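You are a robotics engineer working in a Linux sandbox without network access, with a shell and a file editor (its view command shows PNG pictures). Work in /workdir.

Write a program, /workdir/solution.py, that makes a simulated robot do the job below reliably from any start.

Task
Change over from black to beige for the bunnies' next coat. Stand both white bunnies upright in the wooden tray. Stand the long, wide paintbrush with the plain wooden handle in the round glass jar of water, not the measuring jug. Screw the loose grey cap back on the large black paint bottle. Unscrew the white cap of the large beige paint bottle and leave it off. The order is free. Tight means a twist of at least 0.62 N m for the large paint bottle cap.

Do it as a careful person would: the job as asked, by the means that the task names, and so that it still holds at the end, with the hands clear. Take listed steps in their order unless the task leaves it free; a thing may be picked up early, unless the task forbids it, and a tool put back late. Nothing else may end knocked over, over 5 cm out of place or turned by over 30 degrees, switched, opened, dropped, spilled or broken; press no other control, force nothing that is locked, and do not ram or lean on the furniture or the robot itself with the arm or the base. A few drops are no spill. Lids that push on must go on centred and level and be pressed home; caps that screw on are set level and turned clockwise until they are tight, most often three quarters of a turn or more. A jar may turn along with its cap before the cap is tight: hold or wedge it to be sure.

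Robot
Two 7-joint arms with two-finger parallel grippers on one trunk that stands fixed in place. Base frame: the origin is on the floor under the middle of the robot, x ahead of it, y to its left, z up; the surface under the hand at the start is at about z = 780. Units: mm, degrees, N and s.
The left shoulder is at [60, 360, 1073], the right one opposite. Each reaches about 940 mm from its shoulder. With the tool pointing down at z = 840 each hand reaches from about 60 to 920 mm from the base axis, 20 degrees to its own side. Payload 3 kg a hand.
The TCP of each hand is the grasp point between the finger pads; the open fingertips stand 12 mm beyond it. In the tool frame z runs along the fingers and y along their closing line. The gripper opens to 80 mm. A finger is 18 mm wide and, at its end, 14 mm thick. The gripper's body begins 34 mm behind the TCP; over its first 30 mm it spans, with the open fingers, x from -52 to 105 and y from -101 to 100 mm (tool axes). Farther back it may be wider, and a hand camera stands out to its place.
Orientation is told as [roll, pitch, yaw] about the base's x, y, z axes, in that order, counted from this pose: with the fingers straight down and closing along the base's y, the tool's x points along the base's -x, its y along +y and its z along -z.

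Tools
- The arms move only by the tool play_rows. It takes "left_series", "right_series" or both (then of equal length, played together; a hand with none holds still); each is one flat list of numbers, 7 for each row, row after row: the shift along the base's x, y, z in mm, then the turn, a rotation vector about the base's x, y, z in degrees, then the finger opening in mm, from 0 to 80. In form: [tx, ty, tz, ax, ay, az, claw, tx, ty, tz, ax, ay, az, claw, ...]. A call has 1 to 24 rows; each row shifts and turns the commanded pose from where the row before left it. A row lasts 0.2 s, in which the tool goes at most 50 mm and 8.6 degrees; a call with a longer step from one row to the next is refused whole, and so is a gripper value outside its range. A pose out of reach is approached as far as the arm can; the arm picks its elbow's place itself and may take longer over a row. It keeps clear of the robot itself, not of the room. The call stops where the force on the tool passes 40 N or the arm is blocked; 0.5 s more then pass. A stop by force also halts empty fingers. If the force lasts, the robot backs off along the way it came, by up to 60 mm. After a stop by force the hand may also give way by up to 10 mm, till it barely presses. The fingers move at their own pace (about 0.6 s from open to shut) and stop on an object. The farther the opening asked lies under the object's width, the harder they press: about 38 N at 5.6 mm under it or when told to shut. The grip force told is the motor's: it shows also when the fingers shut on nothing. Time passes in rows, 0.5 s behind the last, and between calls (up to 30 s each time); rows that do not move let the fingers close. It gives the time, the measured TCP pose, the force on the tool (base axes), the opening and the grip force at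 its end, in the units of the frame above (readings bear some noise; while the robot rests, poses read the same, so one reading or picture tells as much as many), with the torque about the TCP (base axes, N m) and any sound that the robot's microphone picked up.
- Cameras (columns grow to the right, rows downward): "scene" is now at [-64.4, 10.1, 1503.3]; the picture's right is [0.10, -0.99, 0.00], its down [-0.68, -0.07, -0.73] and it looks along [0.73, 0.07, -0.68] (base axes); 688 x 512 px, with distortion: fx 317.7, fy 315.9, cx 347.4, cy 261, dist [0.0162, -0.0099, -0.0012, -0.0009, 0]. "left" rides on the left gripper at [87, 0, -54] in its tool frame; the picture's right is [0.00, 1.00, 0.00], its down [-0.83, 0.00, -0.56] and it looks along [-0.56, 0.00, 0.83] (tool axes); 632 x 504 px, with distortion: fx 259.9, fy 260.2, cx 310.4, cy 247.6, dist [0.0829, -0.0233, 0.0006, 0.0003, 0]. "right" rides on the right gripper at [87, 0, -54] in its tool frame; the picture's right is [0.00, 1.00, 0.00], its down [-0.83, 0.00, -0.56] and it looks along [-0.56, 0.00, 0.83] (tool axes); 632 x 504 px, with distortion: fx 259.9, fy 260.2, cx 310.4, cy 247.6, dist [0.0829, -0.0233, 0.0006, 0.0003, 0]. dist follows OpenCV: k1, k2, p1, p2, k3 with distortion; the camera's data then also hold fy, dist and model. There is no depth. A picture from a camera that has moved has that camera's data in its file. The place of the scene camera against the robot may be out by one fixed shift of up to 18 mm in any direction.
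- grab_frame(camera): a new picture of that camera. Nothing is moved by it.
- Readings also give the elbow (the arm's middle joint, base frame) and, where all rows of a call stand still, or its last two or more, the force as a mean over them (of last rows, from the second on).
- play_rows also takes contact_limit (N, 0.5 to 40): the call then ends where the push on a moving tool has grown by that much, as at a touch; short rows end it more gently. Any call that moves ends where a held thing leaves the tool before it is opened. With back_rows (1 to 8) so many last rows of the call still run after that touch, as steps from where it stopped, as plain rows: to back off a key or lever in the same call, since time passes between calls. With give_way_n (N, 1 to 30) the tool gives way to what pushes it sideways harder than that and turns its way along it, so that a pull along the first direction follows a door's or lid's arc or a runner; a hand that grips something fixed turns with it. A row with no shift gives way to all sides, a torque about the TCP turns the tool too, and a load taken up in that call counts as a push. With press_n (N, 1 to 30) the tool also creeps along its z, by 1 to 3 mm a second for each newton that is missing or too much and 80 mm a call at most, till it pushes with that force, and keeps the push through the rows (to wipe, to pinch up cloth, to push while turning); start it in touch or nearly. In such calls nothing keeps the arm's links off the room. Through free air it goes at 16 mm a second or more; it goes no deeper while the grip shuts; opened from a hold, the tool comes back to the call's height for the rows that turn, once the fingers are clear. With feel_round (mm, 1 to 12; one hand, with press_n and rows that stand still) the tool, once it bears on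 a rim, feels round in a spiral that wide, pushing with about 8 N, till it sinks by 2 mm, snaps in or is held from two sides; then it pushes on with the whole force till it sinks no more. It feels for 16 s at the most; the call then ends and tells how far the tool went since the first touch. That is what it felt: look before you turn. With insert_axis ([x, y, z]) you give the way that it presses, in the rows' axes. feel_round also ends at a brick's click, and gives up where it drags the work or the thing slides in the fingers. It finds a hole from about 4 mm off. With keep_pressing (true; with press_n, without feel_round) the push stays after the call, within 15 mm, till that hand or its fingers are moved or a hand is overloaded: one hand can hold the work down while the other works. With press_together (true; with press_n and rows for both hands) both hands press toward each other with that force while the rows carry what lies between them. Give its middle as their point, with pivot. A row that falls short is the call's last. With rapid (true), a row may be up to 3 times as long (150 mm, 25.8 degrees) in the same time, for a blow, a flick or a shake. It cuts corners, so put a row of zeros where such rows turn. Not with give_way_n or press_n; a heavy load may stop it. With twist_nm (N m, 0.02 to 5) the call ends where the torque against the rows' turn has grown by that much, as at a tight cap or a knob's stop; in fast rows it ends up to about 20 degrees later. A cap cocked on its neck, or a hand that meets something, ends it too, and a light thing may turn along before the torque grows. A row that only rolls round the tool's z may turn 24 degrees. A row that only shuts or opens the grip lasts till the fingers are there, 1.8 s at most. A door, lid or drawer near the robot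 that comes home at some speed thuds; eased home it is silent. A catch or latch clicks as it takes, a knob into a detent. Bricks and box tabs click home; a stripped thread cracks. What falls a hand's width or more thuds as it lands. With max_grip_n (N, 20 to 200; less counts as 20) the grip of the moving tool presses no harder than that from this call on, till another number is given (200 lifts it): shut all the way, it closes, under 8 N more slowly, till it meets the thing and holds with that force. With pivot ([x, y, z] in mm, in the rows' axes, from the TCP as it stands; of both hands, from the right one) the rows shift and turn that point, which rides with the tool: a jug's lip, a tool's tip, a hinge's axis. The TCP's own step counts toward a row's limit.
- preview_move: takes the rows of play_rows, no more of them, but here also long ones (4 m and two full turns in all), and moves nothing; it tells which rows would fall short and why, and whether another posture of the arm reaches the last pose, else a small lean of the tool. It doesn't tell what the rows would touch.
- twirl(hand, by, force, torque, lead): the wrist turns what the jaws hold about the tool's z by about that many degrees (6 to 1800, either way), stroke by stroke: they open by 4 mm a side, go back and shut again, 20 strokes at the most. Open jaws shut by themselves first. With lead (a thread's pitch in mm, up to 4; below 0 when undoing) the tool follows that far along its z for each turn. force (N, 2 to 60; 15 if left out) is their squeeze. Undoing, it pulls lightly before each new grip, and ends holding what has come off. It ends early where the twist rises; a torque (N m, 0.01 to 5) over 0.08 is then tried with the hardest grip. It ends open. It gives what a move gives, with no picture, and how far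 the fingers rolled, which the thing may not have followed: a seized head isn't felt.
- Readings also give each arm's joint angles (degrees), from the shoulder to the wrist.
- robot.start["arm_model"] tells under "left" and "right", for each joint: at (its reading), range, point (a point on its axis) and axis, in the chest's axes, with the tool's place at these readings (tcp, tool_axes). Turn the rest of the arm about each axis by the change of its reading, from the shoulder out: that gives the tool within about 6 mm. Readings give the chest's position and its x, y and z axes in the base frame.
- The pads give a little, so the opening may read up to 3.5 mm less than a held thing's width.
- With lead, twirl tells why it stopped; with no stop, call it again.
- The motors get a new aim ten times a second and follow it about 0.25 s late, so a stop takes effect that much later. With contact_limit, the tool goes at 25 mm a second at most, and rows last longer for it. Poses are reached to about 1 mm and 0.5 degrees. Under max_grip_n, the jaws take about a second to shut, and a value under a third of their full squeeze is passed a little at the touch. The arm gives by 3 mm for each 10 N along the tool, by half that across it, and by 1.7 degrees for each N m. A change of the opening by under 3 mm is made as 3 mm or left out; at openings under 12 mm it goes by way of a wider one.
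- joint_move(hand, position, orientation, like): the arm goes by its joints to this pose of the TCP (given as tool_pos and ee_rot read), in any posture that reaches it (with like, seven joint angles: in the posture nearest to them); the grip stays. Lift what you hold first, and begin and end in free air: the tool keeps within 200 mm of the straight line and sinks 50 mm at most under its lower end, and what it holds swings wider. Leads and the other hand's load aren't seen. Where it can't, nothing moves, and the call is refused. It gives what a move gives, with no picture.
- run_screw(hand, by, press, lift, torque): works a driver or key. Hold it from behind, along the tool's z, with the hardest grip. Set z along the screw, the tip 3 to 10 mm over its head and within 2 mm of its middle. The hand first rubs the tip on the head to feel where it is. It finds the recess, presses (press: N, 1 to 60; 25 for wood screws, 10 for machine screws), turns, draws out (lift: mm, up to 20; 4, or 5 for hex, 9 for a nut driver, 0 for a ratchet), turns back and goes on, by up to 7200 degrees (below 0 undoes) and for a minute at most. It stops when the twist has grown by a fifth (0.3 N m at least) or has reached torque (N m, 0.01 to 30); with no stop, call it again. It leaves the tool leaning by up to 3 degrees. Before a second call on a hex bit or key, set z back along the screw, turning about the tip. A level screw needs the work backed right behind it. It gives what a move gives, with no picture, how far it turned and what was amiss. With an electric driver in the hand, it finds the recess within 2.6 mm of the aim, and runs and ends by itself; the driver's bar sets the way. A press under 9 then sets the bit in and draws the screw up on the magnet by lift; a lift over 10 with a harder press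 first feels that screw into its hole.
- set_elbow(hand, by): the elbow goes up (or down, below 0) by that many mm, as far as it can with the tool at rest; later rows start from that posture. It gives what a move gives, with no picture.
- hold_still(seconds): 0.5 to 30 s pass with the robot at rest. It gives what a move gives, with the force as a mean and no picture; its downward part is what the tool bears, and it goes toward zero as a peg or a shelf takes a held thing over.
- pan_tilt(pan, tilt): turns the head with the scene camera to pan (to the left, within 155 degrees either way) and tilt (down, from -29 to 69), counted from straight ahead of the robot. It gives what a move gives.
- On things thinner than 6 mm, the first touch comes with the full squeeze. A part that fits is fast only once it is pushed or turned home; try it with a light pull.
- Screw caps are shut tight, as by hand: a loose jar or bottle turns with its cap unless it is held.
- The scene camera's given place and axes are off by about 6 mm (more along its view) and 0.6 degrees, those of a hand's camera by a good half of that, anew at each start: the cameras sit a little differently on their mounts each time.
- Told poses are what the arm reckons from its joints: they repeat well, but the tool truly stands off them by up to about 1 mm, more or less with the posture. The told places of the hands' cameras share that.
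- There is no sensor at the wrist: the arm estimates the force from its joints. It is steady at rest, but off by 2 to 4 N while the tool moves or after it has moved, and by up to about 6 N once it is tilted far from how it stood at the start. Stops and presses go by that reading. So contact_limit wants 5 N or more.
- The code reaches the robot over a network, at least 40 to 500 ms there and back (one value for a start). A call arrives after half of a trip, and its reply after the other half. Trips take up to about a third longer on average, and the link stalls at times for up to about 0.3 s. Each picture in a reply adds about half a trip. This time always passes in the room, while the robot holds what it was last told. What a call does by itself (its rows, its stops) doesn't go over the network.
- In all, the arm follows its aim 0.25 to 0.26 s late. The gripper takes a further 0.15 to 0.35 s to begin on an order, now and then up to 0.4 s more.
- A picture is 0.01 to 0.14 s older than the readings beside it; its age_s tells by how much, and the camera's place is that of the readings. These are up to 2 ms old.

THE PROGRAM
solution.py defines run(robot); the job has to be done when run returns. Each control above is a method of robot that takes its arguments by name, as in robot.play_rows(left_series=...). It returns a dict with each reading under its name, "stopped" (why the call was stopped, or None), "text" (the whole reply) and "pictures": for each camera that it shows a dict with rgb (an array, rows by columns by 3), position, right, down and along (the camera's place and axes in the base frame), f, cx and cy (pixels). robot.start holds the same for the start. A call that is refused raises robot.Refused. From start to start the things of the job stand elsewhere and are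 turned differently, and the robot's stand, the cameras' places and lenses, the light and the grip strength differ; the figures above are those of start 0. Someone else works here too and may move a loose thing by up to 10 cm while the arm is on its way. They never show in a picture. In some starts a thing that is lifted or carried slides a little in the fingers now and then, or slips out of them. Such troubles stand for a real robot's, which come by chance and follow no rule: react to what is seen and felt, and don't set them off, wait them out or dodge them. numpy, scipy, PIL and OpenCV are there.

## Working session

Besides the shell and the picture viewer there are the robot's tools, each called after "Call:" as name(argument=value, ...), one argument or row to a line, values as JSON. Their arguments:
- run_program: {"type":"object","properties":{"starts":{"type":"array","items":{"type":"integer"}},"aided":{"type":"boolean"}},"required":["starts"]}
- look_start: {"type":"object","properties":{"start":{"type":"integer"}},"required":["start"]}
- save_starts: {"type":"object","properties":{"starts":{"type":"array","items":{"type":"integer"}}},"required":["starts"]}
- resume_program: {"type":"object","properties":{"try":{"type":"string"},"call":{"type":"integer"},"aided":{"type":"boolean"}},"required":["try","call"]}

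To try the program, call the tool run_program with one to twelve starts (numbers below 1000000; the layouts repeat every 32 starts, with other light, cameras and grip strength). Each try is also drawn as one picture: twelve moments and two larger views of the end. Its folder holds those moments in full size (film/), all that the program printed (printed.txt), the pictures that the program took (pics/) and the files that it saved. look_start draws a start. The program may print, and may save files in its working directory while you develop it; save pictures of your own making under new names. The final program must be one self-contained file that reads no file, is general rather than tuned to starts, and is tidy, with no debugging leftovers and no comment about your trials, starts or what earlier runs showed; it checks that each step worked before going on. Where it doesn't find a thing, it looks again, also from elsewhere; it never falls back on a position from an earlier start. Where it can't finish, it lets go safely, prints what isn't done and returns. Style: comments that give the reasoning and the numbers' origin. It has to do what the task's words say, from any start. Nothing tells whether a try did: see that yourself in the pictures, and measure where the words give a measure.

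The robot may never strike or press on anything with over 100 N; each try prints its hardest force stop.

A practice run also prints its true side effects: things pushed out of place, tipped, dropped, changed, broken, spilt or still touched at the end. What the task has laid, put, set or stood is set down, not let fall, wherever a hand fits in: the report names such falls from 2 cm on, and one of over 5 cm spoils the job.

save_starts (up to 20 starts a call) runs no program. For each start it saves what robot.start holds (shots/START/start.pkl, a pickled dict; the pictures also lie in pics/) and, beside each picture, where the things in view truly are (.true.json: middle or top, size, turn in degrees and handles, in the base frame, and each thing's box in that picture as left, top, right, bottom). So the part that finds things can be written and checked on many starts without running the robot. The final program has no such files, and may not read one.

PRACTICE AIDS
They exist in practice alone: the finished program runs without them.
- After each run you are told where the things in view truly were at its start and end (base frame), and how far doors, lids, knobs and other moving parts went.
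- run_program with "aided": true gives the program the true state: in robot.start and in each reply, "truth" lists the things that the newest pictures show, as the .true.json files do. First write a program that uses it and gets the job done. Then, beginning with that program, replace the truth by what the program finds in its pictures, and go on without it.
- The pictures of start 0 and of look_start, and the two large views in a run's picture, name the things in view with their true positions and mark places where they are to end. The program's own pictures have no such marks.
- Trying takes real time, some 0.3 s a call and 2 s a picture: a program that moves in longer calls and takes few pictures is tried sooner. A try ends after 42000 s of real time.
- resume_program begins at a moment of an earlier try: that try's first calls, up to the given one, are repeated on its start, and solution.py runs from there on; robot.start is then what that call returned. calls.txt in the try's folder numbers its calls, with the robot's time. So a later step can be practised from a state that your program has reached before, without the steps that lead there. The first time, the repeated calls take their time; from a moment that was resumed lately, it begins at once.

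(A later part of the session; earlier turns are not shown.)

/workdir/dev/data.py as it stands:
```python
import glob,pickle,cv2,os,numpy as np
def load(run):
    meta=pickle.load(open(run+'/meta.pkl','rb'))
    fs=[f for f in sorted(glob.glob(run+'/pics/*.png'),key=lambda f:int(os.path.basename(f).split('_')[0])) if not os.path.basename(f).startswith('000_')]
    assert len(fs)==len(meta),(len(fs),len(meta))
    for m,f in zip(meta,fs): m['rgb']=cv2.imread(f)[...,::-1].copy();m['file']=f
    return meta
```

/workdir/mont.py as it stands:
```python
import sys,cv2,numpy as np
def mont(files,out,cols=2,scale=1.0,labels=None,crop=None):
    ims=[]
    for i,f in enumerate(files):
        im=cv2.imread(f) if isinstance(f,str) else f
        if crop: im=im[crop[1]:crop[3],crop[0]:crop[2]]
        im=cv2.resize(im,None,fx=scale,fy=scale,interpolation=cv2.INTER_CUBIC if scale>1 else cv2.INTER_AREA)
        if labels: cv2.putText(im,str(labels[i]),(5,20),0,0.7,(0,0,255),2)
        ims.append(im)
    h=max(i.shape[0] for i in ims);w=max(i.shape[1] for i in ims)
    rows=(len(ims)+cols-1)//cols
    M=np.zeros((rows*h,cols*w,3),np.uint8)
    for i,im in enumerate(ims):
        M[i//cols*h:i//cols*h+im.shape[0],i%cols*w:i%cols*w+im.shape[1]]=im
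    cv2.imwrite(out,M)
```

Call:
run_program(
  starts=[168,200,197,229,174,177,192,170],
  aided=true,
)

```text
start 168: the program ran to its end; ended at 790 s after 343 calls; force stops 0; side effects: none; picture: runs/031_start168/film.png
truly, at the start (base frame, mm): bunny figurine middle [572.0, 118.0, 810.0], turned -178.0 degrees; wooden tray top [384.0, 193.0, 785.0], turned 68.0 degrees; bunny figurine middle [600.0, 54.0, 810.0], turned 11.0 degrees; wide flat paintbrush middle [585.0, -306.0, 785.0], turned 82.0 degrees; rinse jar middle [409.0, -366.0, 828.0], turned 109.0 degrees; large paint bottle middle [627.0, -98.0, 851.0], turned -112.0 degrees; large paint bottle middle [332.0, -181.0, 851.0], turned -104.0 degrees; large paint bottle cap middle [332.0, -181.0, 919.0], turned -104.0 degrees; paint cup middle [675.0, -320.0, 798.0], turned -90.0 degrees; large paint bottle cap middle [470.0, -200.0, 792.0], turned -90.0 degrees; paint cup middle [695.0, -245.0, 798.0], turned -90.0 degrees; fine paintbrush middle [803.0, -579.0, 862.0], turned 153.0 degrees; wooden tray middle [384.0, 193.0, 791.0], turned 68.0 degrees; cleaning rag middle [633.0, -637.0, 781.0], its own corners [[541.0, -558.0, 781.0], [553.0, -725.0, 781.0], [720.0, -714.0, 783.0], [708.0, -547.0, 781.0]], 100% lying open; wooden stir stick middle [775.0, -400.0, 781.0], turned -86.0 degrees; small paint bottle cap middle [860.0, -365.0, 865.0], turned -76.0 degrees
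truly, at the end (base frame, mm): bunny figurine middle [361.0, 139.0, 815.0], turned 169.0 degrees; wooden tray top [384.0, 193.0, 785.0], turned 68.0 degrees; bunny figurine middle [409.0, 250.0, 815.0], turned 171.0 degrees; wide flat paintbrush middle [371.0, -366.0, 892.0], turned -1.0 degrees; rinse jar middle [409.0, -366.0, 828.0], turned 109.0 degrees; large paint bottle middle [628.0, -98.0, 851.0], turned -115.0 degrees; large paint bottle middle [332.0, -181.0, 851.0], turned -104.0 degrees; banding wheel plate middle [650.0, 445.0, 820.0], turned to 0.0 degrees (shut 0.0, open 360.0); banding wheel middle [650.0, 445.0, 797.0], turned -90.0 degrees; cleaning rag middle [633.0, -637.0, 781.0], its own corners [[541.0, -558.0, 781.0], [553.0, -725.0, 781.0], [720.0, -714.0, 783.0], [708.0, -547.0, 781.0]], 100% lying open; craft dryer middle [680.0, 644.0, 809.0], turned -135.0 degrees; wooden tray middle [384.0, 193.0, 791.0], turned 68.0 degrees; paint cup middle [675.0, -320.0, 798.0], turned -90.0 degrees; fine paintbrush middle [803.0, -579.0, 862.0], turned 153.0 degrees
truly, parts that move: banding wheel plate turns from 0 (shut) to 360 (open) degrees: 0 at the start, 0 to 0 on the way, 0 at the end; craft dryer switch slides from 0 (shut) to 12 (open) mm: 0 at the start, 0 to 0 on the way, 0 at the end
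All done.
time 790 cpu 51 pictures 63

start 200: the program ran to its end; ended at 949 s after 421 calls; force stops 0; side effects: none; picture: runs/031_start200/film.png
truly, at the start (base frame, mm): bunny figurine middle [572.0, 118.0, 810.0], turned -178.0 degrees; wooden tray top [384.0, 193.0, 785.0], turned 68.0 degrees; bunny figurine middle [600.0, 54.0, 810.0], turned 11.0 degrees; wide flat paintbrush middle [585.0, -306.0, 785.0], turned 82.0 degrees; rinse jar middle [409.0, -366.0, 828.0], turned 109.0 degrees; large paint bottle middle [627.0, -98.0, 851.0], turned -113.0 degrees; large paint bottle middle [332.0, -181.0, 851.0], turned -104.0 degrees; large paint bottle cap middle [332.0, -181.0, 919.0], turned -104.0 degrees; large paint bottle cap middle [470.0, -200.0, 792.0], turned -90.0 degrees; paint cup middle [675.0, -320.0, 798.0], turned -90.0 degrees; paint cup middle [695.0, -245.0, 798.0], turned -90.0 degrees; wooden tray middle [384.0, 193.0, 791.0], turned 68.0 degrees; paint cup middle [713.0, -168.0, 798.0], turned -90.0 degrees; small paint bottle cap middle [860.0, -365.0, 865.0], turned -76.0 degrees; wooden stir stick middle [775.0, -400.0, 781.0], turned -86.0 degrees; wooden stir stick middle [797.0, -412.0, 781.0], turned -93.0 degrees
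truly, at the end (base frame, mm): bunny figurine middle [362.0, 136.0, 815.0], turned 51.0 degrees; wooden tray top [384.0, 193.0, 785.0], turned 68.0 degrees; bunny figurine middle [405.0, 249.0, 815.0], turned 173.0 degrees; wide flat paintbrush middle [371.0, -366.0, 892.0], turned -1.0 degrees; rinse jar middle [409.0, -366.0, 828.0], turned 109.0 degrees; large paint bottle middle [628.0, -97.0, 851.0], turned -124.0 degrees; large paint bottle middle [332.0, -181.0, 851.0], turned -104.0 degrees; banding wheel plate middle [650.0, 445.0, 820.0], turned to 0.0 degrees (shut 0.0, open 360.0); banding wheel middle [650.0, 445.0, 797.0], turned -90.0 degrees; cleaning rag middle [633.0, -637.0, 781.0], its own corners [[541.0, -558.0, 781.0], [553.0, -725.0, 781.0], [720.0, -714.0, 783.0], [708.0, -548.0, 781.0]], 100% lying open; craft dryer middle [680.0, 644.0, 809.0], turned -135.0 degrees; wooden tray middle [384.0, 193.0, 791.0], turned 68.0 degrees; paint cup middle [675.0, -320.0, 798.0], turned -90.0 degrees; craft dryer switch middle [721.0, 661.0, 829.0], slid to 0.0 (shut 0.0, open 12.0); fine paintbrush middle [803.0, -579.0, 862.0], turned 153.0 degrees
truly, parts that move: banding wheel plate turns from 0 (shut) to 360 (open) degrees: 0 at the start, 0 to 0 on the way, 0 at the end; craft dryer switch slides from 0 (shut) to 12 (open) mm: 0 at the start, 0 to 0 on the way, 0 at the end
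While screwing the grey cap onto the black bottle: the load slipped out of the right hand.
All done.
time 949 cpu 81 pictures 81

start 197: the program ran to its end; ended at 879 s after 387 calls; force stops 0; side effects: palette sheet was pushed out of place; picture: runs/031_start197/film.png
truly, at the start (base frame, mm): bunny figurine middle [517.0, 263.0, 810.0], turned -72.0 degrees; wooden tray top [339.0, 423.0, 785.0], turned 103.0 degrees; bunny figurine middle [672.0, 135.0, 792.0], turned -52.0 degrees; wide flat paintbrush middle [535.0, -256.0, 785.0], turned 82.0 degrees; rinse jar middle [302.0, -138.0, 828.0], turned -124.0 degrees; large paint bottle middle [577.0, -48.0, 851.0], turned -113.0 degrees; large paint bottle middle [298.0, -11.0, 851.0], turned 110.0 degrees; paint cup middle [645.0, -195.0, 798.0], turned -90.0 degrees; paint cup middle [625.0, -270.0, 798.0], turned -90.0 degrees; large paint bottle cap middle [420.0, -150.0, 792.0], turned -90.0 degrees; banding wheel plate middle [600.0, 495.0, 820.0], turned to 0.0 degrees (shut 0.0, open 360.0); large paint bottle cap middle [298.0, -11.0, 919.0], turned 110.0 degrees; paint cup middle [663.0, -118.0, 798.0], turned -90.0 degrees; banding wheel middle [600.0, 495.0, 797.0], turned -90.0 degrees; small paint bottle cap middle [810.0, -315.0, 865.0], turned -76.0 degrees; upper palette sheet middle [637.0, 143.0, 781.0], its own corners [[501.0, 270.0, 780.0], [552.0, -10.0, 787.0], [764.0, 14.0, 785.0], [728.0, 304.0, 792.0]], 100% lying open
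truly, at the end (base frame, mm): bunny figurine middle [353.0, 364.0, 815.0], turned -3.0 degrees; wooden tray top [339.0, 423.0, 785.0], turned 103.0 degrees; bunny figurine middle [341.0, 485.0, 815.0], turned 24.0 degrees; wide flat paintbrush middle [272.0, -161.0, 892.0], turned 39.0 degrees; rinse jar middle [302.0, -138.0, 828.0], turned -124.0 degrees; large paint bottle middle [577.0, -48.0, 851.0], turned -113.0 degrees; large paint bottle middle [298.0, -11.0, 851.0], turned 112.0 degrees; wooden tray middle [339.0, 423.0, 791.0], turned 103.0 degrees; banding wheel plate middle [600.0, 495.0, 820.0], turned to 0.0 degrees (shut 0.0, open 360.0); banding wheel middle [600.0, 495.0, 797.0], turned -90.0 degrees; cleaning rag middle [583.0, -587.0, 781.0], its own corners [[491.0, -508.0, 781.0], [503.0, -675.0, 781.0], [670.0, -664.0, 783.0], [658.0, -498.0, 781.0]], 100% lying open; upper palette sheet middle [483.0, 244.0, 789.0], its own corners [[344.0, 362.0, 785.0], [406.0, 87.0, 786.0], [617.0, 123.0, 785.0], [565.0, 411.0, 789.0]], 100% lying open; large paint bottle cap middle [426.0, -225.0, 792.0], turned 75.0 degrees; fine paintbrush middle [753.0, -529.0, 862.0], turned 153.0 degrees; craft dryer middle [630.0, 694.0, 809.0], turned -135.0 degrees; small flat paintbrush middle [772.0, -549.0, 866.0], turned -98.0 degrees
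truly, parts that move: banding wheel plate turns from 0 (shut) to 360 (open) degrees: 0 at the start, 0 to 0 on the way, 0 at the end; craft dryer switch slides from 0 (shut) to 12 (open) mm: 0 at the start, 0 to 0 on the way, 0 at the end
All done.
time 879 cpu 70 pictures 74

start 229: the program ran to its end; ended at 988 s after 437 calls; force stops 0; side effects: palette sheet was pushed out of place; picture: runs/031_start229/film.png
truly, at the start (base frame, mm): bunny figurine middle [517.0, 264.0, 810.0], turned -72.0 degrees; wooden tray top [339.0, 423.0, 785.0], turned 103.0 degrees; bunny figurine middle [672.0, 135.0, 792.0], turned -52.0 degrees; wide flat paintbrush middle [535.0, -256.0, 785.0], turned 82.0 degrees; rinse jar middle [302.0, -138.0, 828.0], turned -124.0 degrees; large paint bottle middle [577.0, -48.0, 851.0], turned -112.0 degrees; large paint bottle middle [298.0, -11.0, 851.0], turned 110.0 degrees; paint cup middle [625.0, -270.0, 798.0], turned -90.0 degrees; small paint bottle cap middle [810.0, -315.0, 865.0], turned -76.0 degrees; paint cup middle [645.0, -195.0, 798.0], turned -90.0 degrees; small paint bottle cap middle [818.0, -383.0, 865.0], turned -91.0 degrees; paint cup middle [663.0, -118.0, 798.0], turned -90.0 degrees; large paint bottle cap middle [298.0, -11.0, 919.0], turned 110.0 degrees; small paint bottle middle [810.0, -315.0, 823.0], turned -76.0 degrees; small paint bottle cap middle [810.0, -451.0, 865.0], turned -106.0 degrees; wooden stir stick middle [725.0, -350.0, 781.0], turned -86.0 degrees
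truly, at the end (base frame, mm): bunny figurine middle [356.0, 364.0, 815.0], turned -5.0 degrees; wooden tray top [339.0, 423.0, 785.0], turned 103.0 degrees; bunny figurine middle [324.0, 482.0, 815.0], turned -154.0 degrees; wide flat paintbrush middle [274.0, -163.0, 892.0], turned 42.0 degrees; rinse jar middle [302.0, -138.0, 828.0], turned -124.0 degrees; large paint bottle middle [578.0, -47.0, 851.0], turned -112.0 degrees; large paint bottle middle [299.0, -11.0, 851.0], turned 111.0 degrees; wooden tray middle [339.0, 423.0, 791.0], turned 103.0 degrees; banding wheel plate middle [600.0, 495.0, 820.0], turned to 0.0 degrees (shut 0.0, open 360.0); banding wheel middle [600.0, 495.0, 797.0], turned -90.0 degrees; cleaning rag middle [583.0, -587.0, 781.0], its own corners [[491.0, -508.0, 781.0], [503.0, -675.0, 781.0], [670.0, -664.0, 783.0], [658.0, -497.0, 781.0]], 100% lying open; upper palette sheet middle [483.0, 245.0, 789.0], its own corners [[346.0, 364.0, 785.0], [404.0, 88.0, 786.0], [615.0, 122.0, 785.0], [567.0, 410.0, 790.0]], 100% lying open; large paint bottle cap middle [425.0, -225.0, 792.0], turned 76.0 degrees; fine paintbrush middle [753.0, -529.0, 862.0], turned 153.0 degrees; craft dryer middle [630.0, 694.0, 809.0], turned -135.0 degrees; small flat paintbrush middle [772.0, -549.0, 866.0], turned -98.0 degrees
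truly, parts that move: banding wheel plate turns from 0 (shut) to 360 (open) degrees: 0 at the start, 0 to 0 on the way, 0 at the end; craft dryer switch slides from 0 (shut) to 12 (open) mm: 0 at the start, 0 to 0 on the way, 0 at the end
While standing the bunnies in the tray: the second bunny was not found.
All done.
time 988 cpu 103 pictures 91

start 174: the program ran to its end; ended at 787 s after 353 calls; force stops 0; side effects: none; picture: runs/031_start174/film.png
truly, at the start (base frame, mm): bunny figurine middle [759.0, -44.0, 810.0], turned -170.0 degrees; wooden tray top [417.0, 373.0, 785.0], turned -90.0 degrees; bunny figurine middle [616.0, 109.0, 810.0], turned 73.0 degrees; wide flat paintbrush middle [635.0, -306.0, 785.0], turned 82.0 degrees; rinse jar middle [369.0, -545.0, 828.0], turned 83.0 degrees; large paint bottle middle [677.0, -98.0, 851.0], turned -113.0 degrees; large paint bottle middle [378.0, 106.0, 851.0], turned -92.0 degrees; large paint bottle cap middle [378.0, 106.0, 919.0], turned -92.0 degrees; large paint bottle cap middle [520.0, -200.0, 792.0], turned -90.0 degrees; paint cup middle [725.0, -320.0, 798.0], turned -90.0 degrees; paint cup middle [745.0, -245.0, 798.0], turned -90.0 degrees; wooden tray middle [417.0, 373.0, 791.0], turned -90.0 degrees; paint cup middle [763.0, -168.0, 798.0], turned -90.0 degrees; lower palette sheet middle [727.0, 90.0, 780.0], its own corners [[605.0, 226.0, 783.0], [618.0, -39.0, 781.0], [842.0, -41.0, 780.0], [835.0, 239.0, 786.0]], 100% lying open; upper palette sheet middle [731.0, 83.0, 781.0], its own corners [[604.0, 220.0, 783.0], [635.0, -64.0, 785.0], [849.0, -55.0, 784.0], [834.0, 237.0, 787.0]], 100% lying open; banding wheel plate middle [700.0, 445.0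, 820.0], turned to 0.0 degrees (shut 0.0, open 360.0)
truly, at the end (base frame, mm): bunny figurine middle [420.0, 317.0, 815.0], turned 37.0 degrees; wooden tray top [417.0, 373.0, 785.0], turned -90.0 degrees; bunny figurine middle [417.0, 433.0, 815.0], turned 176.0 degrees; wide flat paintbrush middle [331.0, -546.0, 892.0], turned -1.0 degrees; rinse jar middle [369.0, -545.0, 828.0], turned 83.0 degrees; large paint bottle middle [678.0, -98.0, 851.0], turned -112.0 degrees; large paint bottle middle [378.0, 109.0, 851.0], turned -82.0 degrees; wooden tray middle [417.0, 373.0, 791.0], turned -90.0 degrees; banding wheel plate middle [700.0, 445.0, 820.0], turned to 0.0 degrees (shut 0.0, open 360.0); banding wheel middle [700.0, 445.0, 797.0], turned -90.0 degrees; cleaning rag middle [683.0, -637.0, 781.0], its own corners [[591.0, -558.0, 781.0], [603.0, -725.0, 781.0], [770.0, -714.0, 783.0], [758.0, -548.0, 781.0]], 100% lying open; craft dryer middle [730.0, 644.0, 809.0], turned -135.0 degrees
truly, parts that move: banding wheel plate turns from 0 (shut) to 360 (open) degrees: 0 at the start, 0 to 0 on the way, 0 at the end; craft dryer switch slides from 0 (shut) to 12 (open) mm: 0 at the start, 0 to 0 on the way, 0 at the end
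All done.
time 787 cpu 52 pictures 63

start 177: the program ran to its end; ended at 771 s after 336 calls; force stops 0; side effects: none; picture: runs/031_start177/film.png
truly, at the start (base frame, mm): bunny figurine middle [774.0, -61.0, 810.0], turned -53.0 degrees; wooden tray top [436.0, 149.0, 785.0], turned 124.0 degrees; bunny figurine middle [715.0, 65.0, 810.0], turned 25.0 degrees; wide flat paintbrush middle [635.0, -356.0, 785.0], turned 82.0 degrees; rinse jar middle [394.0, -307.0, 828.0], turned 11.0 degrees; large paint bottle middle [677.0, -148.0, 851.0], turned -112.0 degrees; large paint bottle middle [490.0, -113.0, 851.0], turned -176.0 degrees; large paint bottle cap middle [490.0, -113.0, 919.0], turned -177.0 degrees; large paint bottle cap middle [520.0, -250.0, 792.0], turned -90.0 degrees; paint cup middle [725.0, -370.0, 798.0], turned -90.0 degrees; craft dryer middle [730.0, 594.0, 809.0], turned -135.0 degrees; paint cup middle [745.0, -295.0, 798.0], turned -90.0 degrees; banding wheel plate middle [700.0, 395.0, 820.0], turned to 0.0 degrees (shut 0.0, open 360.0)
truly, at the end (base frame, mm): bunny figurine middle [398.0, 204.0, 815.0], turned 162.0 degrees; wooden tray top [436.0, 149.0, 785.0], turned 124.0 degrees; bunny figurine middle [471.0, 100.0, 815.0], turned 25.0 degrees; wide flat paintbrush middle [356.0, -306.0, 892.0], turned -1.0 degrees; rinse jar middle [394.0, -307.0, 828.0], turned 11.0 degrees; large paint bottle middle [678.0, -147.0, 851.0], turned -113.0 degrees; large paint bottle middle [490.0, -113.0, 851.0], turned -177.0 degrees; banding wheel plate middle [700.0, 395.0, 820.0], turned to 0.0 degrees (shut 0.0, open 360.0); banding wheel middle [700.0, 395.0, 797.0], turned -90.0 degrees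; craft dryer middle [730.0, 594.0, 809.0], turned -135.0 degrees; cleaning rag middle [683.0, -687.0, 781.0], its own corners [[591.0, -608.0, 781.0], [603.0, -775.0, 781.0], [770.0, -764.0, 783.0], [758.0, -597.0, 781.0]], 100% lying open; paint cup middle [725.0, -370.0, 798.0], turned -90.0 degrees; wooden tray middle [436.0, 149.0, 791.0], turned 124.0 degrees
truly, parts that move: banding wheel plate turns from 0 (shut) to 360 (open) degrees: 0 at the start, 0 to 0 on the way, 0 at the end; craft dryer switch slides from 0 (shut) to 12 (open) mm: 0 at the start, 0 to 0 on the way, 0 at the end
All done.
time 771 cpu 51 pictures 63

start 192: the program ran to its end; ended at 841 s after 338 calls; force stops 0; side effects: none; picture: runs/031_start192/film.png
truly, at the start (base frame, mm): bunny figurine middle [591.0, 127.0, 810.0], turned 90.0 degrees; wooden tray top [360.0, 300.0, 785.0], turned -90.0 degrees; bunny figurine middle [650.0, 68.0, 810.0], turned 91.0 degrees; wide flat paintbrush middle [535.0, -306.0, 785.0], turned 82.0 degrees; rinse jar middle [400.0, -360.0, 828.0], turned -90.0 degrees; large paint bottle middle [577.0, -98.0, 851.0], turned -113.0 degrees; large paint bottle middle [380.0, -10.0, 851.0], turned -90.0 degrees; large paint bottle cap middle [420.0, -200.0, 792.0], turned -90.0 degrees; large paint bottle cap middle [380.0, -10.0, 919.0], turned -90.0 degrees; paint cup middle [625.0, -320.0, 798.0], turned -90.0 degrees; paint cup middle [645.0, -245.0, 798.0], turned -90.0 degrees; lower palette sheet middle [627.0, 90.0, 780.0], its own corners [[505.0, 226.0, 783.0], [518.0, -39.0, 781.0], [742.0, -41.0, 780.0], [735.0, 239.0, 786.0]], 100% lying open; upper palette sheet middle [631.0, 83.0, 781.0],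 its own corners [[504.0, 220.0, 783.0], [535.0, -64.0, 786.0], [749.0, -54.0, 785.0], [734.0, 238.0, 787.0]], 100% lying open; paint cup middle [663.0, -168.0, 798.0], turned -90.0 degrees; small paint bottle cap middle [810.0, -365.0, 865.0], turned -76.0 degrees; wooden stir stick middle [725.0, -400.0, 781.0], turned -86.0 degrees
truly, at the end (base frame, mm): bunny figurine middle [362.0, 240.0, 815.0], turned -31.0 degrees; wooden tray top [360.0, 300.0, 785.0], turned -90.0 degrees; bunny figurine middle [360.0, 360.0, 815.0], turned -157.0 degrees; wide flat paintbrush middle [362.0, -360.0, 892.0], turned 0.0 degrees; rinse jar middle [400.0, -360.0, 828.0], turned -90.0 degrees; large paint bottle middle [578.0, -98.0, 851.0], turned -113.0 degrees; large paint bottle middle [380.0, -7.0, 851.0], turned -82.0 degrees; banding wheel plate middle [600.0, 445.0, 820.0], turned to 0.0 degrees (shut 0.0, open 360.0); wooden tray middle [360.0, 300.0, 791.0], turned -90.0 degrees; banding wheel middle [600.0, 445.0, 797.0], turned -90.0 degrees; cleaning rag middle [583.0, -637.0, 781.0], its own corners [[491.0, -558.0, 781.0], [503.0, -725.0, 781.0], [670.0, -714.0, 783.0], [658.0, -548.0, 781.0]], 100% lying open; craft dryer middle [630.0, 644.0, 809.0], turned -135.0 degrees; craft dryer switch middle [671.0, 661.0, 829.0], slid to 0.0 (shut 0.0, open 12.0); paint cup middle [625.0, -320.0, 798.0], turned -90.0 degrees; fine paintbrush middle [753.0, -579.0, 862.0], turned 153.0 degrees; small flat paintbrush middle [772.0, -599.0, 866.0], turned -98.0 degrees
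truly, parts that move: banding wheel plate turns from 0 (shut) to 360 (open) degrees: 0 at the start, 0 to 0 on the way, 0 at the end; craft dryer switch slides from 0 (shut) to 12 (open) mm: 0 at the start, 0 to 0 on the way, 0 at the end
All done.
time 840 cpu 54 pictures 63

start 170: the program ran to its end; ended at 781 s after 343 calls; force stops 0; side effects: none; picture: runs/031_start170/film.png
truly, at the start (base frame, mm): bunny figurine middle [634.0, 17.0, 810.0], turned 128.0 degrees; wooden tray top [334.0, 212.0, 785.0], turned -91.0 degrees; bunny figurine middle [688.0, 183.0, 810.0], turned 151.0 degrees; wide flat paintbrush middle [585.0, -356.0, 785.0], turned 82.0 degrees; rinse jar middle [325.0, -542.0, 828.0], turned -164.0 degrees; large paint bottle middle [627.0, -148.0, 851.0], turned -113.0 degrees; large paint bottle middle [463.0, 118.0, 851.0], turned 30.0 degrees; large paint bottle cap middle [463.0, 118.0, 919.0], turned 30.0 degrees; paint cup middle [675.0, -370.0, 798.0], turned -90.0 degrees; paint cup middle [695.0, -295.0, 798.0], turned -90.0 degrees; large paint bottle cap middle [470.0, -250.0, 792.0], turned -90.0 degrees; paint cup middle [713.0, -218.0, 798.0], turned -90.0 degrees; small paint bottle cap middle [860.0, -415.0, 865.0], turned -76.0 degrees; wooden stir stick middle [775.0, -450.0, 781.0], turned -86.0 degrees; small paint bottle cap middle [868.0, -483.0, 865.0], turned -91.0 degrees; small paint bottle middle [860.0, -415.0, 823.0], turned -76.0 degrees
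truly, at the end (base frame, mm): bunny figurine middle [333.0, 273.0, 815.0], turned -162.0 degrees; wooden tray top [334.0, 212.0, 785.0], turned -91.0 degrees; bunny figurine middle [333.0, 151.0, 815.0], turned 175.0 degrees; wide flat paintbrush middle [286.0, -540.0, 893.0], turned -1.0 degrees; rinse jar middle [325.0, -542.0, 828.0], turned -164.0 degrees; large paint bottle middle [629.0, -147.0, 851.0], turned -111.0 degrees; large paint bottle middle [462.0, 118.0, 851.0], turned 30.0 degrees; large paint bottle cap middle [477.0, 275.0, 792.0], turned 25.0 degrees; banding wheel plate middle [650.0, 395.0, 820.0], turned to 0.0 degrees (shut 0.0, open 360.0); banding wheel middle [650.0, 395.0, 797.0], turned -90.0 degrees; craft dryer middle [680.0, 594.0, 809.0], turned -135.0 degrees; paint cup middle [675.0, -370.0, 798.0], turned -90.0 degrees; wooden tray middle [334.0, 212.0, 791.0], turned -91.0 degrees; cleaning rag middle [633.0, -687.0, 781.0], its own corners [[541.0, -608.0, 781.0], [553.0, -775.0, 781.0], [720.0, -764.0, 783.0], [708.0, -598.0, 781.0]], 100% lying open; large paint bottle cap middle [629.0, -147.0, 919.0], turned 163.0 degrees; paint cup middle [695.0, -295.0, 798.0], turned -90.0 degrees
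truly, parts that move: banding wheel plate turns from 0 (shut) to 360 (open) degrees: 0 at the start, 0 to 0 on the way, 0 at the end; craft dryer switch slides from 0 (shut) to 12 (open) mm: 0 at the start, 0 to 0 on the way, 0 at the end; glue gun trigger turns from 0 (shut) to 22 (open) degrees: -0 at the start, -0 to -0 on the way, -0 at the end; glue gun switch slides from 0 (shut) to 10 (open) mm: 0 at the start, 0 to 0 on the way, 0 at the end
All done.
time 781 cpu 57 pictures 63
```

```bash
cd /workdir && grep -v "  find" runs/031_start197/log.txt | head -90 | cut -c1-200; python dev/sheets.py 'runs/031_start197' ; cat dev/sheets.py; cat dev/paper.py
```

```text
   0.0       TRUE bunny figurine 517 263 810 yaw -72.0 tilt 0
   0.0       TRUE bunny figurine 672 135 792 yaw -52.0 tilt 103
   0.0       TRUE wide flat paintbrush 535 -256 785 yaw 82.0 tilt 1
   0.0       TRUE rinse jar 302 -138 828 yaw -124.0 tilt 0
   0.0       TRUE large paint bottle 577 -48 851 yaw -113.0 tilt 0
   0.0       TRUE large paint bottle 298 -11 851 yaw 110.0 tilt 0
   0.0       TRUE large paint bottle cap 420 -150 792 yaw -90.0 tilt 0
   0.0       TRUE large paint bottle cap 298 -11 919 yaw 110.0 tilt 0
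   2.4       TRUE wooden tray 339 423 791 yaw 103.0 tilt 0
  68.7   at left 377 448 970 0 -0 0 -42 q -5 -31 -12 165 -9 46 -51
  71.7   at left 372 430 970 0 -0 0 13 q -14 -33 1 167 0 46 -0
  74.6   at left 384 416 970 0 -0 0 68 q -23 -32 15 165 11 46 50
  74.6 inspect tray TRAY(339 422 780 y104 r0 c0.85 e1.18) err 0.2 -0.5
  80.4   at left 508 283 970 0 -0 0 -67 q 3 -7 6 143 1 44 -58
  83.3   at left 497 268 970 0 -0 0 -12 q 0 -9 12 145 2 44 -2
  86.2   at left 502 251 970 0 -0 0 43 q -3 -8 17 144 3 44 55
  86.2 inspect first bunny BUNNY(517 264 780 y292 r0 c0.56 e0.70) err -0.2 1.0
  92.8   at left 670 158 970 0 -0 0 -75 q 18 22 1 104 -0 55 -56
  98.1   at left 656 145 970 0 -0 0 -20 q 25 21 -5 106 2 54 -2
 101.1   at left 659 127 970 0 -0 0 35 q 32 22 -12 104 6 54 53
 101.1 inspect second bunny BUNNY(676 138 780 y300 r2 c0.66 e0.74) err 0.5 -0.1
 101.1 grasp -9 ('left', '-12 0 29', 'cost 5')
 118.2   at left 523 250 857 28 11 -0 -68 q 29 19 -9 127 -22 57 -32
 118.2 still first bunny True
 124.5   grip left 25.5 F 43.8 T 0.0
 130.0       TRUE bunny figurine 517 263 940 yaw -72.0 tilt 1
 130.0       TRUE bunny figurine 633 163 792 yaw -51.0 tilt 104
 133.4       TRUE bunny figurine 354 363 879 yaw -4.0 tilt 0
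 133.4       TRUE bunny figurine 518 241 792 yaw -45.0 tilt 103
 136.4       TRUE bunny figurine 354 364 864 yaw -4.0 tilt 1
 136.4   at left 340 364 864 0 30 -0 0 q 0 -4 -1 157 -1 56 0
 136.4 still tray True
 138.9       TRUE bunny figurine 354 365 840 yaw -4.0 tilt 1
 143.3       TRUE bunny figurine 354 365 815 yaw -4.0 tilt 0
 143.3    stop left 340.4 364.7 814.2 0.1 29.9 -0.0 0.3 | stopped in row 19 (left hand): the force on the tool changed by as much as was asked; the commanded pose now lies on the row's line, as far al
 143.3 lowered -0.1 0.5 0.1
 154.7   at left 400 500 1060 0 -0 0 0 q -9 -32 -13 151 -8 61 -16
 156.1 grasp -inf None
 156.1 grasp -20 ('left', '2 3 20', 'cost 0')
 175.4   at left 662 124 848 15 -20 0 37 q 44 33 -21 113 -26 26 87
 175.4 still second bunny False
 183.4   at left 671 157 970 0 -0 0 -75 q 15 22 4 104 -2 54 -55
 186.3   at left 657 144 970 0 -0 0 -20 q 22 21 -2 106 1 53 -1
 189.2   at left 660 126 970 0 -0 0 35 q 32 23 -12 103 6 55 53
 194.0   at left 527 266 970 0 -0 0 -68 q 20 -4 -8 140 -1 44 -56
 196.9   at left 515 252 970 0 -0 0 -13 q 18 -5 -4 141 -0 44 0
 199.8   at left 520 234 970 0 -0 0 42 q 16 -4 -0 140 -0 44 57
 199.8 inspect second bunny BUNNY(522 244 780 y305 r2 c0.64 e0.77) err -0.3 0.4
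 199.8 grasp -inf None
 199.8 grasp -21 ('left', '2 3 20', 'cost 0')
 215.7   at left 512 233 850 14 -15 0 42 q 13 11 2 145 -53 22 107
 215.7 still second bunny True
 221.9       TRUE bunny figurine 517 237 792 yaw -35.0 tilt 104
 221.9   grip left 49.6 F 43.4 T 0.17
 227.4       TRUE bunny figurine 518 237 922 yaw -35.0 tilt 103
 231.7       TRUE bunny figurine 411 178 876 yaw -120.0 tilt 26
 235.1       TRUE bunny figurine 411 179 849 yaw -120.0 tilt 26
 235.1   at left 419 175 839 25 55 -0 -22 q 26 35 0 110 1 95 3
 240.5       TRUE bunny figurine 412 178 814 yaw -121.0 tilt 26
 240.5    stop left 419.4 175.0 803.8 25.3 54.4 -0.0 -22.8 | stopped in row 24 (left hand): the force on the tool changed by as much as was asked; the commanded pose now lies on the row's line, as far
 240.5 lowered 0.6 -0.4 -2.9
 242.4       TRUE bunny figurine 425 179 810 yaw -104.0 tilt 1
 251.2   at left 423 194 970 0 -0 0 -82 q 22 -17 2 153 1 44 -58
 254.1   at left 408 184 970 0 -0 0 -27 q 16 -19 12 155 5 44 -4
 257.1   at left 408 165 970 0 -0 0 28 q 24 -17 5 154 2 43 56
 257.1 inspect second bunny BUNNY(425 179 780 y261 r0 c0.44 e0.74) err 0.1 0.3
 257.1 grasp -12 ('left', '-12 0 29', 'cost 5')
 275.4   at left 423 164 857 30 -5 0 -99 q 31 9 5 143 -37 50 -33
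 275.4 still second bunny True
 281.3   grip left 25.6 F 44.1 T 0.1
 286.8       TRUE bunny figurine 425 180 940 yaw -105.0 tilt 0
 291.9       TRUE bunny figurine 342 484 878 yaw 24.0 tilt 0
 295.9       TRUE bunny figurine 341 485 866 yaw 24.0 tilt 0
 295.9   at left 331 479 864 -15 26 0 30 q -22 -2 -3 154 3 57 3
 295.9 still tray True
 298.3       TRUE bunny figurine 342 485 840 yaw 24.0 tilt 0
 302.8       TRUE bunny figurine 341 485 815 yaw 24.0 tilt 0
 302.8    stop left 330.9 479.1 814.0 -15.2 26.0 0.0 29.7 | stopped in row 19 (left hand): the force on the tool changed by as much as was asked; the commanded pose now lies on the row's line, as far 
 302.8 lowered 0.3 -0.3 -0.4
 314.9   at left 400 500 1060 0 -0 0 0 q -18 -31 -5 151 -3 61 -20
 320.0   at right 558 -40 993 0 -0 0 -24 q 35 12 -3 114 0 53 56
 326.8   at right 560 -58 993 0 -0 0 31 q 29 11 2 116 -1 53 0
 329.7   at right 575 -68 993 0 -0 0 86 q 23 12 7 115 -2 53 -56
 329.7 inspect black bottle BLACK_OPEN(578 -48 780 y0 r0 c0.87 e1.59) err 0.5 -0.5
 334.5   at right 401 -142 970 0 -0 0 -25 q 22 -16 10 153 4 43 54
 337.4   at right 402 -160 970 0 -0 0 30 q 31 -17 -1 154 -0 43 0
 340.3   at right 417 -170 970 0 -0 0 85 q 37 -16 -9 152 -4 44 -55
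 340.3 inspect grey cap GREY_CAP(420 -150 780 y0 r0 c0.93 e0.86) err 0.0 -0.2
 345.0   at right 400 -500 1060 0 -0 0 0 q -22 -32 0 152 -0 60 -22
 358.1   at left 592 6 892 -68 18 0 -105 q 16 36 3 107 79 71 -141
import glob,pickle,sys,numpy as np
for d in sorted(glob.glob('/workdir/runs/'+sys.argv[1])):
    try: M=pickle.load(open(d+'/meta.pkl','rb'))
    except Exception: continue
    out=[]
    for n in('upper','lower'):
        T=[(m.get('time'),t) for m in M for t in m.get('truth') or [] if t['name'].startswith(n+' pal')]
        if not T: continue
        c0=np.array(T[0][1]['centre']);last=0
        for tm,t in T:
            dd=np.linalg.norm((t['centre']-c0)[:2])
            if abs(dd-last)>3: out.append('%s t%.0f %.0f'%(n[0],tm or 0,dd));last=dd
    if out: print(d.split('/')[-1],*out)

_app=Job.approach
def _a(self,name,plan):
    if name=='tray':
        a=[x for x in self.arms if x.load][0];P=a.load.origin;o=[]
        for h in(25,35,45,55,65,75,85,100,120,140,160,180,200,230):
            a.move(raised(P,h),6)
            z=max([t['top_z'] for t in a.readings['truth'] if 'palette' in t['name']] or [0])-780;o.append('%d:%d'%(h,z))
            if z<16: break
        print('t%.0f'%_now[0],P[:2,3].round(),*o)
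    return _app(self,name,plan)
Job.approach=_a
def _run(robot):
    job=Job(robot)
    for _ in range(3):
        try: job.survey();job.stand_bunnies();break
        except Trouble as e: print(e)
```

View /workdir/runs/031_start197/film.png

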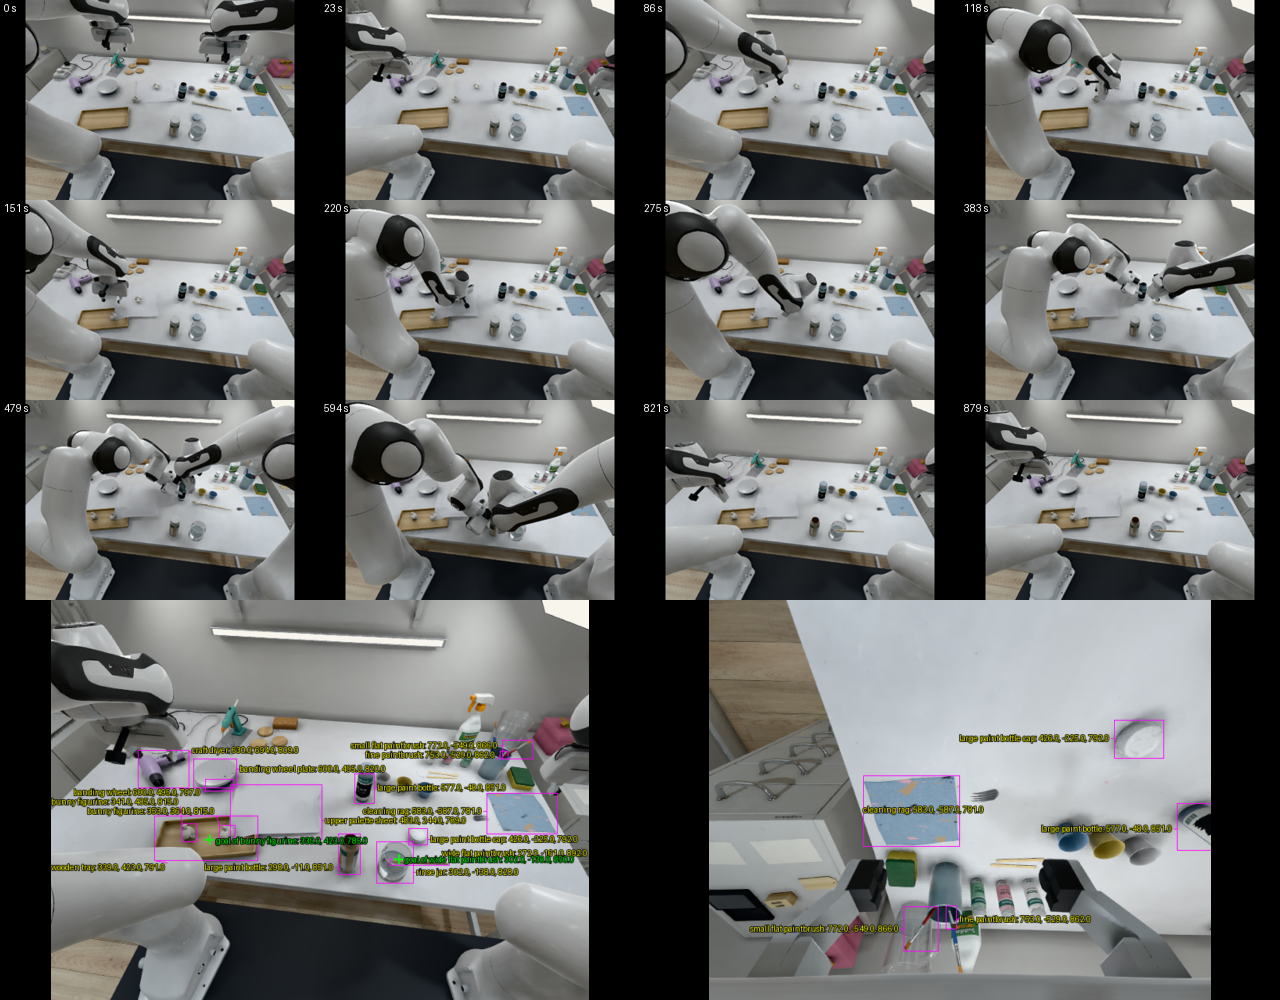

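```bash
cd /workdir && cat dev/lib.py; python - <<'E'
import pickle,os
M=pickle.load(open('runs/031_start197/meta.pkl','rb'))
for i,m in enumerate(M[:24]):
    print(i,m['cam'],m['tag'],m['time'],[(t['name'][:5],t['centre'],t.get('top_z')) for t in m['truth'] or [] if 'palette' in t['name']])
print(sorted(os.listdir('runs/031_start197/pics'))[:50])
E
cat runs/028_start133/printed.txt runs/029_start133/printed.txt; grep -n "at left" runs/030_start165/log.txt | sed -n 10,12p;  grep -n "grip\|TRUE bunny" runs/030_start165/log.txt | head -20
```

```text
import sys,glob,pickle,os,time
sys.path[:0]=['/workdir/dev','/workdir']
from data import load
from mont import mont
for _f in sorted(glob.glob('/workdir/src/p[0-9].py')): exec(compile(open(_f).read(),_f,'exec'))
GREY_CAP,WHITE_CAP=GREY_CAPS[0],WHITE_CAPS[0]
ranked_grasps=choices
def best_grasp(*a): return best_transfer(*a)[:3]
np.set_printoptions(precision=2,suppress=True,linewidth=170)
def views(run,cal=True):
    m=load(run);V=[]
    for p in m:
        v=View(p,p['tool'],p['opening']);v.tag=p['tag'];v.cam=p['cam'];v.truth=p['truth'];v.p=p;V.append(v)
    for h in('left','right'):
        f=run+f'/mount_{h}.npy'
        if not os.path.exists(f) or cal=='new': np.save(f,calibrate_mount([v for v in V if v.cam==h][:3]))
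        for v in V:
            if v.cam==h and cal: v.mount=np.load(f)
    return V
def truth(V):
    T={}
    for v in V:
        for t in v.truth:
            if 'centre' in t: T[(t['name'],tuple(t['centre']))]=t
    g=lambda n:[t for (k,c),t in T.items() if k==n]
    o={'bunnies':g('bunny figurine'),'jar':g('rinse jar')[0],'brush':g('wide flat paintbrush')[0],'tray':g('wooden tray')[0]}
    caps=sorted(g('large paint bottle cap'),key=lambda t:t['centre'][2]);o['cap']=caps[0]
    b=sorted(g('large paint bottle'),key=lambda t:np.hypot(*np.subtract(t['centre'],caps[-1]['centre'])[:2]));o['beige'],o['black']=b[0],b[-1]
    return o
RUNS=sorted(glob.glob('/workdir/runs/010_*'))
def warp(v,o,a,b,w,h,img=None):
    i,j=np.meshgrid(np.arange(w),np.arange(h));P=np.array(o)+i[...,None]*np.array(a)+j[...,None]*np.array(b)
    uv=v.pixels(P.reshape(-1,3))[0].reshape(h,w,2)
    return cv2.remap(v.rgb if img is None else img,uv,None,cv2.INTER_CUBIC)
class Run:
    """lazy views of a full run"""
    def __init__(s,run):
        s.run=run=run if run.startswith('/') else '/workdir/runs/'+run;s.meta=pickle.load(open(run+'/meta.pkl','rb'))
        s.files=[f for f in sorted(glob.glob(run+'/pics/*.png'),key=lambda f:int(os.path.basename(f).split('_')[0])) if not os.path.basename(f).startswith('000_')]
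        s.mount={}
        for h in('left','right'):
            f=run+f'/mount_{h}.npy'
            if not os.path.exists(f): np.save(f,calibrate_mount([s[i] for i in [i for i,m in enumerate(s.meta) if m['cam']==h][:4]]))
            s.mount[h]=np.load(f)
    def __getitem__(s,i):
        if isinstance(i,slice): return [s[k] for k in range(*i.indices(len(s.meta)))]
        p=dict(s.meta[i]);p['rgb']=cv2.imread(s.files[i])[...,::-1].copy()
        v=View(p,p['tool'],p['opening'],s.mount.get(p['cam'],MOUNT),p['load']);v.truth=p['truth'];v.n=i;v.time=p['time'];return v
    def tagged(s,tag): return [i for i,m in enumerate(s.meta) if m['tag']==tag]
def drawn(v,*things,mask=True):
    im=v.rgb[...,::-1].copy()
    if mask: im[v.clear==0]=im[v.clear==0]*[1,.7,.7]
    for t in things:
        P,_=t.shape.outline(apply(np.linalg.inv(t.pose),v.eye))
        for u in v.pixels(apply(t.pose,P))[0]: cv2.circle(im,(int(round(u[0])),int(round(u[1]))),1,(0,0,255),-1)
    return im
def S(x): return '(%.1f %.1f y%.0f r%d c%.2f e%.2f)'%(*x.spot[:2],x.yaw,x.rest,x.colour,x.edges)
0 left survey 8.4 []
1 left survey 11.5 [('lower', [627.0, 140.0, 780.0], 785.0), ('upper', [637.0, 143.0, 781.0], 792.0)]
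2 left survey 14.1 [('upper', [637.0, 143.0, 781.0], 792.0), ('lower', [627.0, 140.0, 780.0], 785.0)]
3 left survey 17.6 [('lower', [627.0, 140.0, 780.0], 785.0), ('upper', [637.0, 143.0, 781.0], 792.0)]
4 right survey 23.0 []
5 right survey 26.1 []
6 right survey 30.0 []
7 right survey 33.5 []
8 left close_views 68.7 []
9 left close_views 71.7 [('lower', [627.0, 140.0, 780.0], 785.0)]
10 left close_views 74.6 [('lower', [627.0, 140.0, 780.0], 785.0), ('upper', [637.0, 143.0, 781.0], 792.0)]
11 left close_views 80.4 [('lower', [627.0, 140.0, 780.0], 785.0), ('upper', [637.0, 143.0, 781.0], 792.0)]
12 left close_views 83.3 [('lower', [627.0, 140.0, 780.0], 785.0), ('upper', [637.0, 143.0, 781.0], 792.0)]
13 left close_views 86.2 [('lower', [627.0, 140.0, 780.0], 785.0), ('upper', [637.0, 143.0, 781.0], 792.0)]
14 left close_views 92.8 [('upper', [637.0, 143.0, 781.0], 792.0), ('lower', [627.0, 140.0, 780.0], 785.0)]
15 left close_views 98.1 [('upper', [637.0, 143.0, 781.0], 792.0), ('lower', [627.0, 140.0, 780.0], 785.0)]
16 left close_views 101.1 [('upper', [637.0, 143.0, 781.0], 792.0), ('lower', [627.0, 140.0, 780.0], 785.0)]
17 left still_there 118.2 [('lower', [627.0, 140.0, 780.0], 785.0), ('upper', [637.0, 143.0, 781.0], 792.0)]
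18 left still_there 136.4 [('upper', [483.0, 246.0, 792.0], 835.0), ('lower', [546.0, 208.0, 780.0], 787.0)]
19 left still_there 175.4 [('lower', [546.0, 208.0, 780.0], 787.0), ('upper', [483.0, 246.0, 788.0], 807.0)]
20 left close_views 183.4 [('lower', [546.0, 208.0, 780.0], 787.0), ('upper', [483.0, 246.0, 788.0], 807.0)]
21 left close_views 186.3 [('lower', [546.0, 208.0, 780.0], 787.0), ('upper', [483.0, 246.0, 788.0], 807.0)]
22 left close_views 189.2 [('lower', [546.0, 208.0, 780.0], 787.0), ('upper', [483.0, 246.0, 788.0], 807.0)]
23 left close_views 194.0 [('upper', [483.0, 246.0, 788.0], 807.0), ('lower', [546.0, 208.0, 780.0], 787.0)]
['000_left.json', '000_left.png', '000_right.json', '000_right.png', '000_scene.json', '000_scene.png', '006_left.json', '006_left.png', '009_left.json', '009_left.png', '011_left.json', '011_left.png', '014_left.json', '014_left.png', '018_right.json', '018_right.png', '020_right.json', '020_right.png', '024_right.json', '024_right.png', '026_right.json', '026_right.png', '031_left.json', '031_left.png', '033_left.json', '033_left.png', '036_left.json', '036_left.png', '039_left.json', '039_left.png', '041_left.json', '041_left.png', '044_left.json', '044_left.png', '049_left.json', '049_left.png', '052_left.json', '052_left.png', '054_left.json', '054_left.png', '061_left.json', '061_left.png', '070_left.json', '070_left.png', '089_left.json', '089_left.png', '093_left.json', '093_left.png', '096_left.json', '096_left.png']
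start [514. 275. 810.] [-0.3  1.3 -0.2] ('lower', [505.0, 275.0, 780.0], 785.0) ('upper', [501.0, 270.0, 780.0], 792.0)
10 [514. 275. 819.] [-0.2  0.7 -0.6] ('lower', [505.0, 275.0, 783.0], 785.0) ('upper', [501.0, 270.0, 790.0], 792.0)
25 [513. 275. 834.] [ 0.4  0.1 -0.3] ('lower', [504.0, 276.0, 783.0], 785.0) ('upper', [501.0, 270.0, 806.0], 807.0)
60 [514. 276. 870.] [-1.5  0.9 -1.3] ('lower', [499.0, 281.0, 783.0], 785.0) ('upper', [502.0, 270.0, 841.0], 842.0)
100 [513. 276. 910.] [ 0.2  0.5 -0.2] ('lower', [499.0, 281.0, 783.0], 785.0) ('upper', [495.0, 276.0, 783.0], 791.0)
140 [513. 276. 949.] [ 0.2  1.7 -1.2] ('lower', [499.0, 281.0, 783.0], 785.0) ('upper', [495.0, 276.0, 783.0], 791.0)
180 [513. 276. 990.] [ 0.   1.8 -0.5] ('lower', [499.0, 281.0, 783.0], 785.0) ('upper', [495.0, 276.0, 783.0], 791.0)
up [513. 275. 834.] ([501.0, 270.0, 806.0], 807.0)
(0, 0, 40) [506. 270. 844.] ([503.0, 261.0, 815.0], 817.0)
(0, 0, -40) [521. 275. 844.] ([500.0, 271.0, 782.0], 791.0)
(-25, 0, 0) [514. 286. 837.] ([500.0, 271.0, 782.0], 791.0)
(25, 0, 0) [514. 262. 847.] ([500.0, 271.0, 782.0], 791.0)
(0, 25, 0) [526. 275. 843.] ([500.0, 271.0, 782.0], 791.0)
(0, -25, 0) [501. 276. 840.] ([500.0, 271.0, 782.0], 791.0)
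(0, 0, 0) [513. 275. 845.] ([500.0, 271.0, 782.0], 791.0)
bob [513. 275. 845.] ([500.0, 271.0, 782.0], 791.0)
shake [513. 275. 844.] ([500.0, 271.0, 782.0], 791.0)
60 [513. 275. 870.] ([500.0, 271.0, 782.0], 791.0)
70 [514. 275. 880.] ([500.0, 271.0, 782.0], 791.0)
80 [514. 276. 890.] ([500.0, 271.0, 782.0], 791.0)
90 [514. 275. 899.] ([500.0, 271.0, 782.0], 791.0)
100 [513. 275. 910.] ([500.0, 271.0, 782.0], 791.0)
120 [514. 275. 930.] ([500.0, 271.0, 782.0], 791.0)
150 [513. 276. 959.] ([500.0, 271.0, 782.0], 791.0)
180 [513. 275. 989.] ([500.0, 271.0, 782.0], 791.0)
34: 110.6   at left 523 250 857 27 12 -0 -66 q 19 19 1 126 -25 59 -28
44: 128.7   at left 342 364 864 0 30 -0 -0 q 7 -4 -8 157 -1 56 -0
51: 146.2   at left 400 500 1060 0 -0 0 0 q -22 -31 -1 151 0 61 -22
1:   0.0       TRUE bunny figurine 517 263 810 yaw -72.0 tilt 0
2:   0.0       TRUE bunny figurine 672 135 792 yaw -52.0 tilt 103
37: 116.6   grip left 25.5 F 45.0 T -0.03
38: 118.6       TRUE bunny figurine 517 263 835 yaw -72.0 tilt 0
39: 121.2       TRUE bunny figurine 517 264 845 yaw -72.0 tilt 0
40: 122.6       TRUE bunny figurine 517 264 854 yaw -72.0 tilt 0
41: 123.9       TRUE bunny figurine 517 263 879 yaw -72.0 tilt 0
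42: 127.1       TRUE bunny figurine 354 364 879 yaw -6.0 tilt 0
43: 128.7       TRUE bunny figurine 354 364 865 yaw -6.0 tilt 1
47: 131.0       TRUE bunny figurine 354 364 841 yaw -6.0 tilt 0
48: 135.2       TRUE bunny figurine 354 364 815 yaw -6.0 tilt 0
57: 175.6       TRUE bunny figurine 670 131 793 yaw -41.0 tilt 102
58: 175.6   grip left 49.0 F 44.8 T 0.09
59: 177.6       TRUE bunny figurine 670 131 818 yaw -41.0 tilt 102
61: 179.6       TRUE bunny figurine 670 131 861 yaw -41.0 tilt 102
62: 183.4       TRUE bunny figurine 415 152 879 yaw -120.0 tilt 21
64: 185.6       TRUE bunny figurine 414 153 850 yaw -120.0 tilt 21
66: 191.1       TRUE bunny figurine 414 153 815 yaw -119.0 tilt 21
69: 192.8       TRUE bunny figurine 423 158 810 yaw -103.0 tilt 0
79: 230.9   grip left 25.5 F 44.7 T 0.03
```

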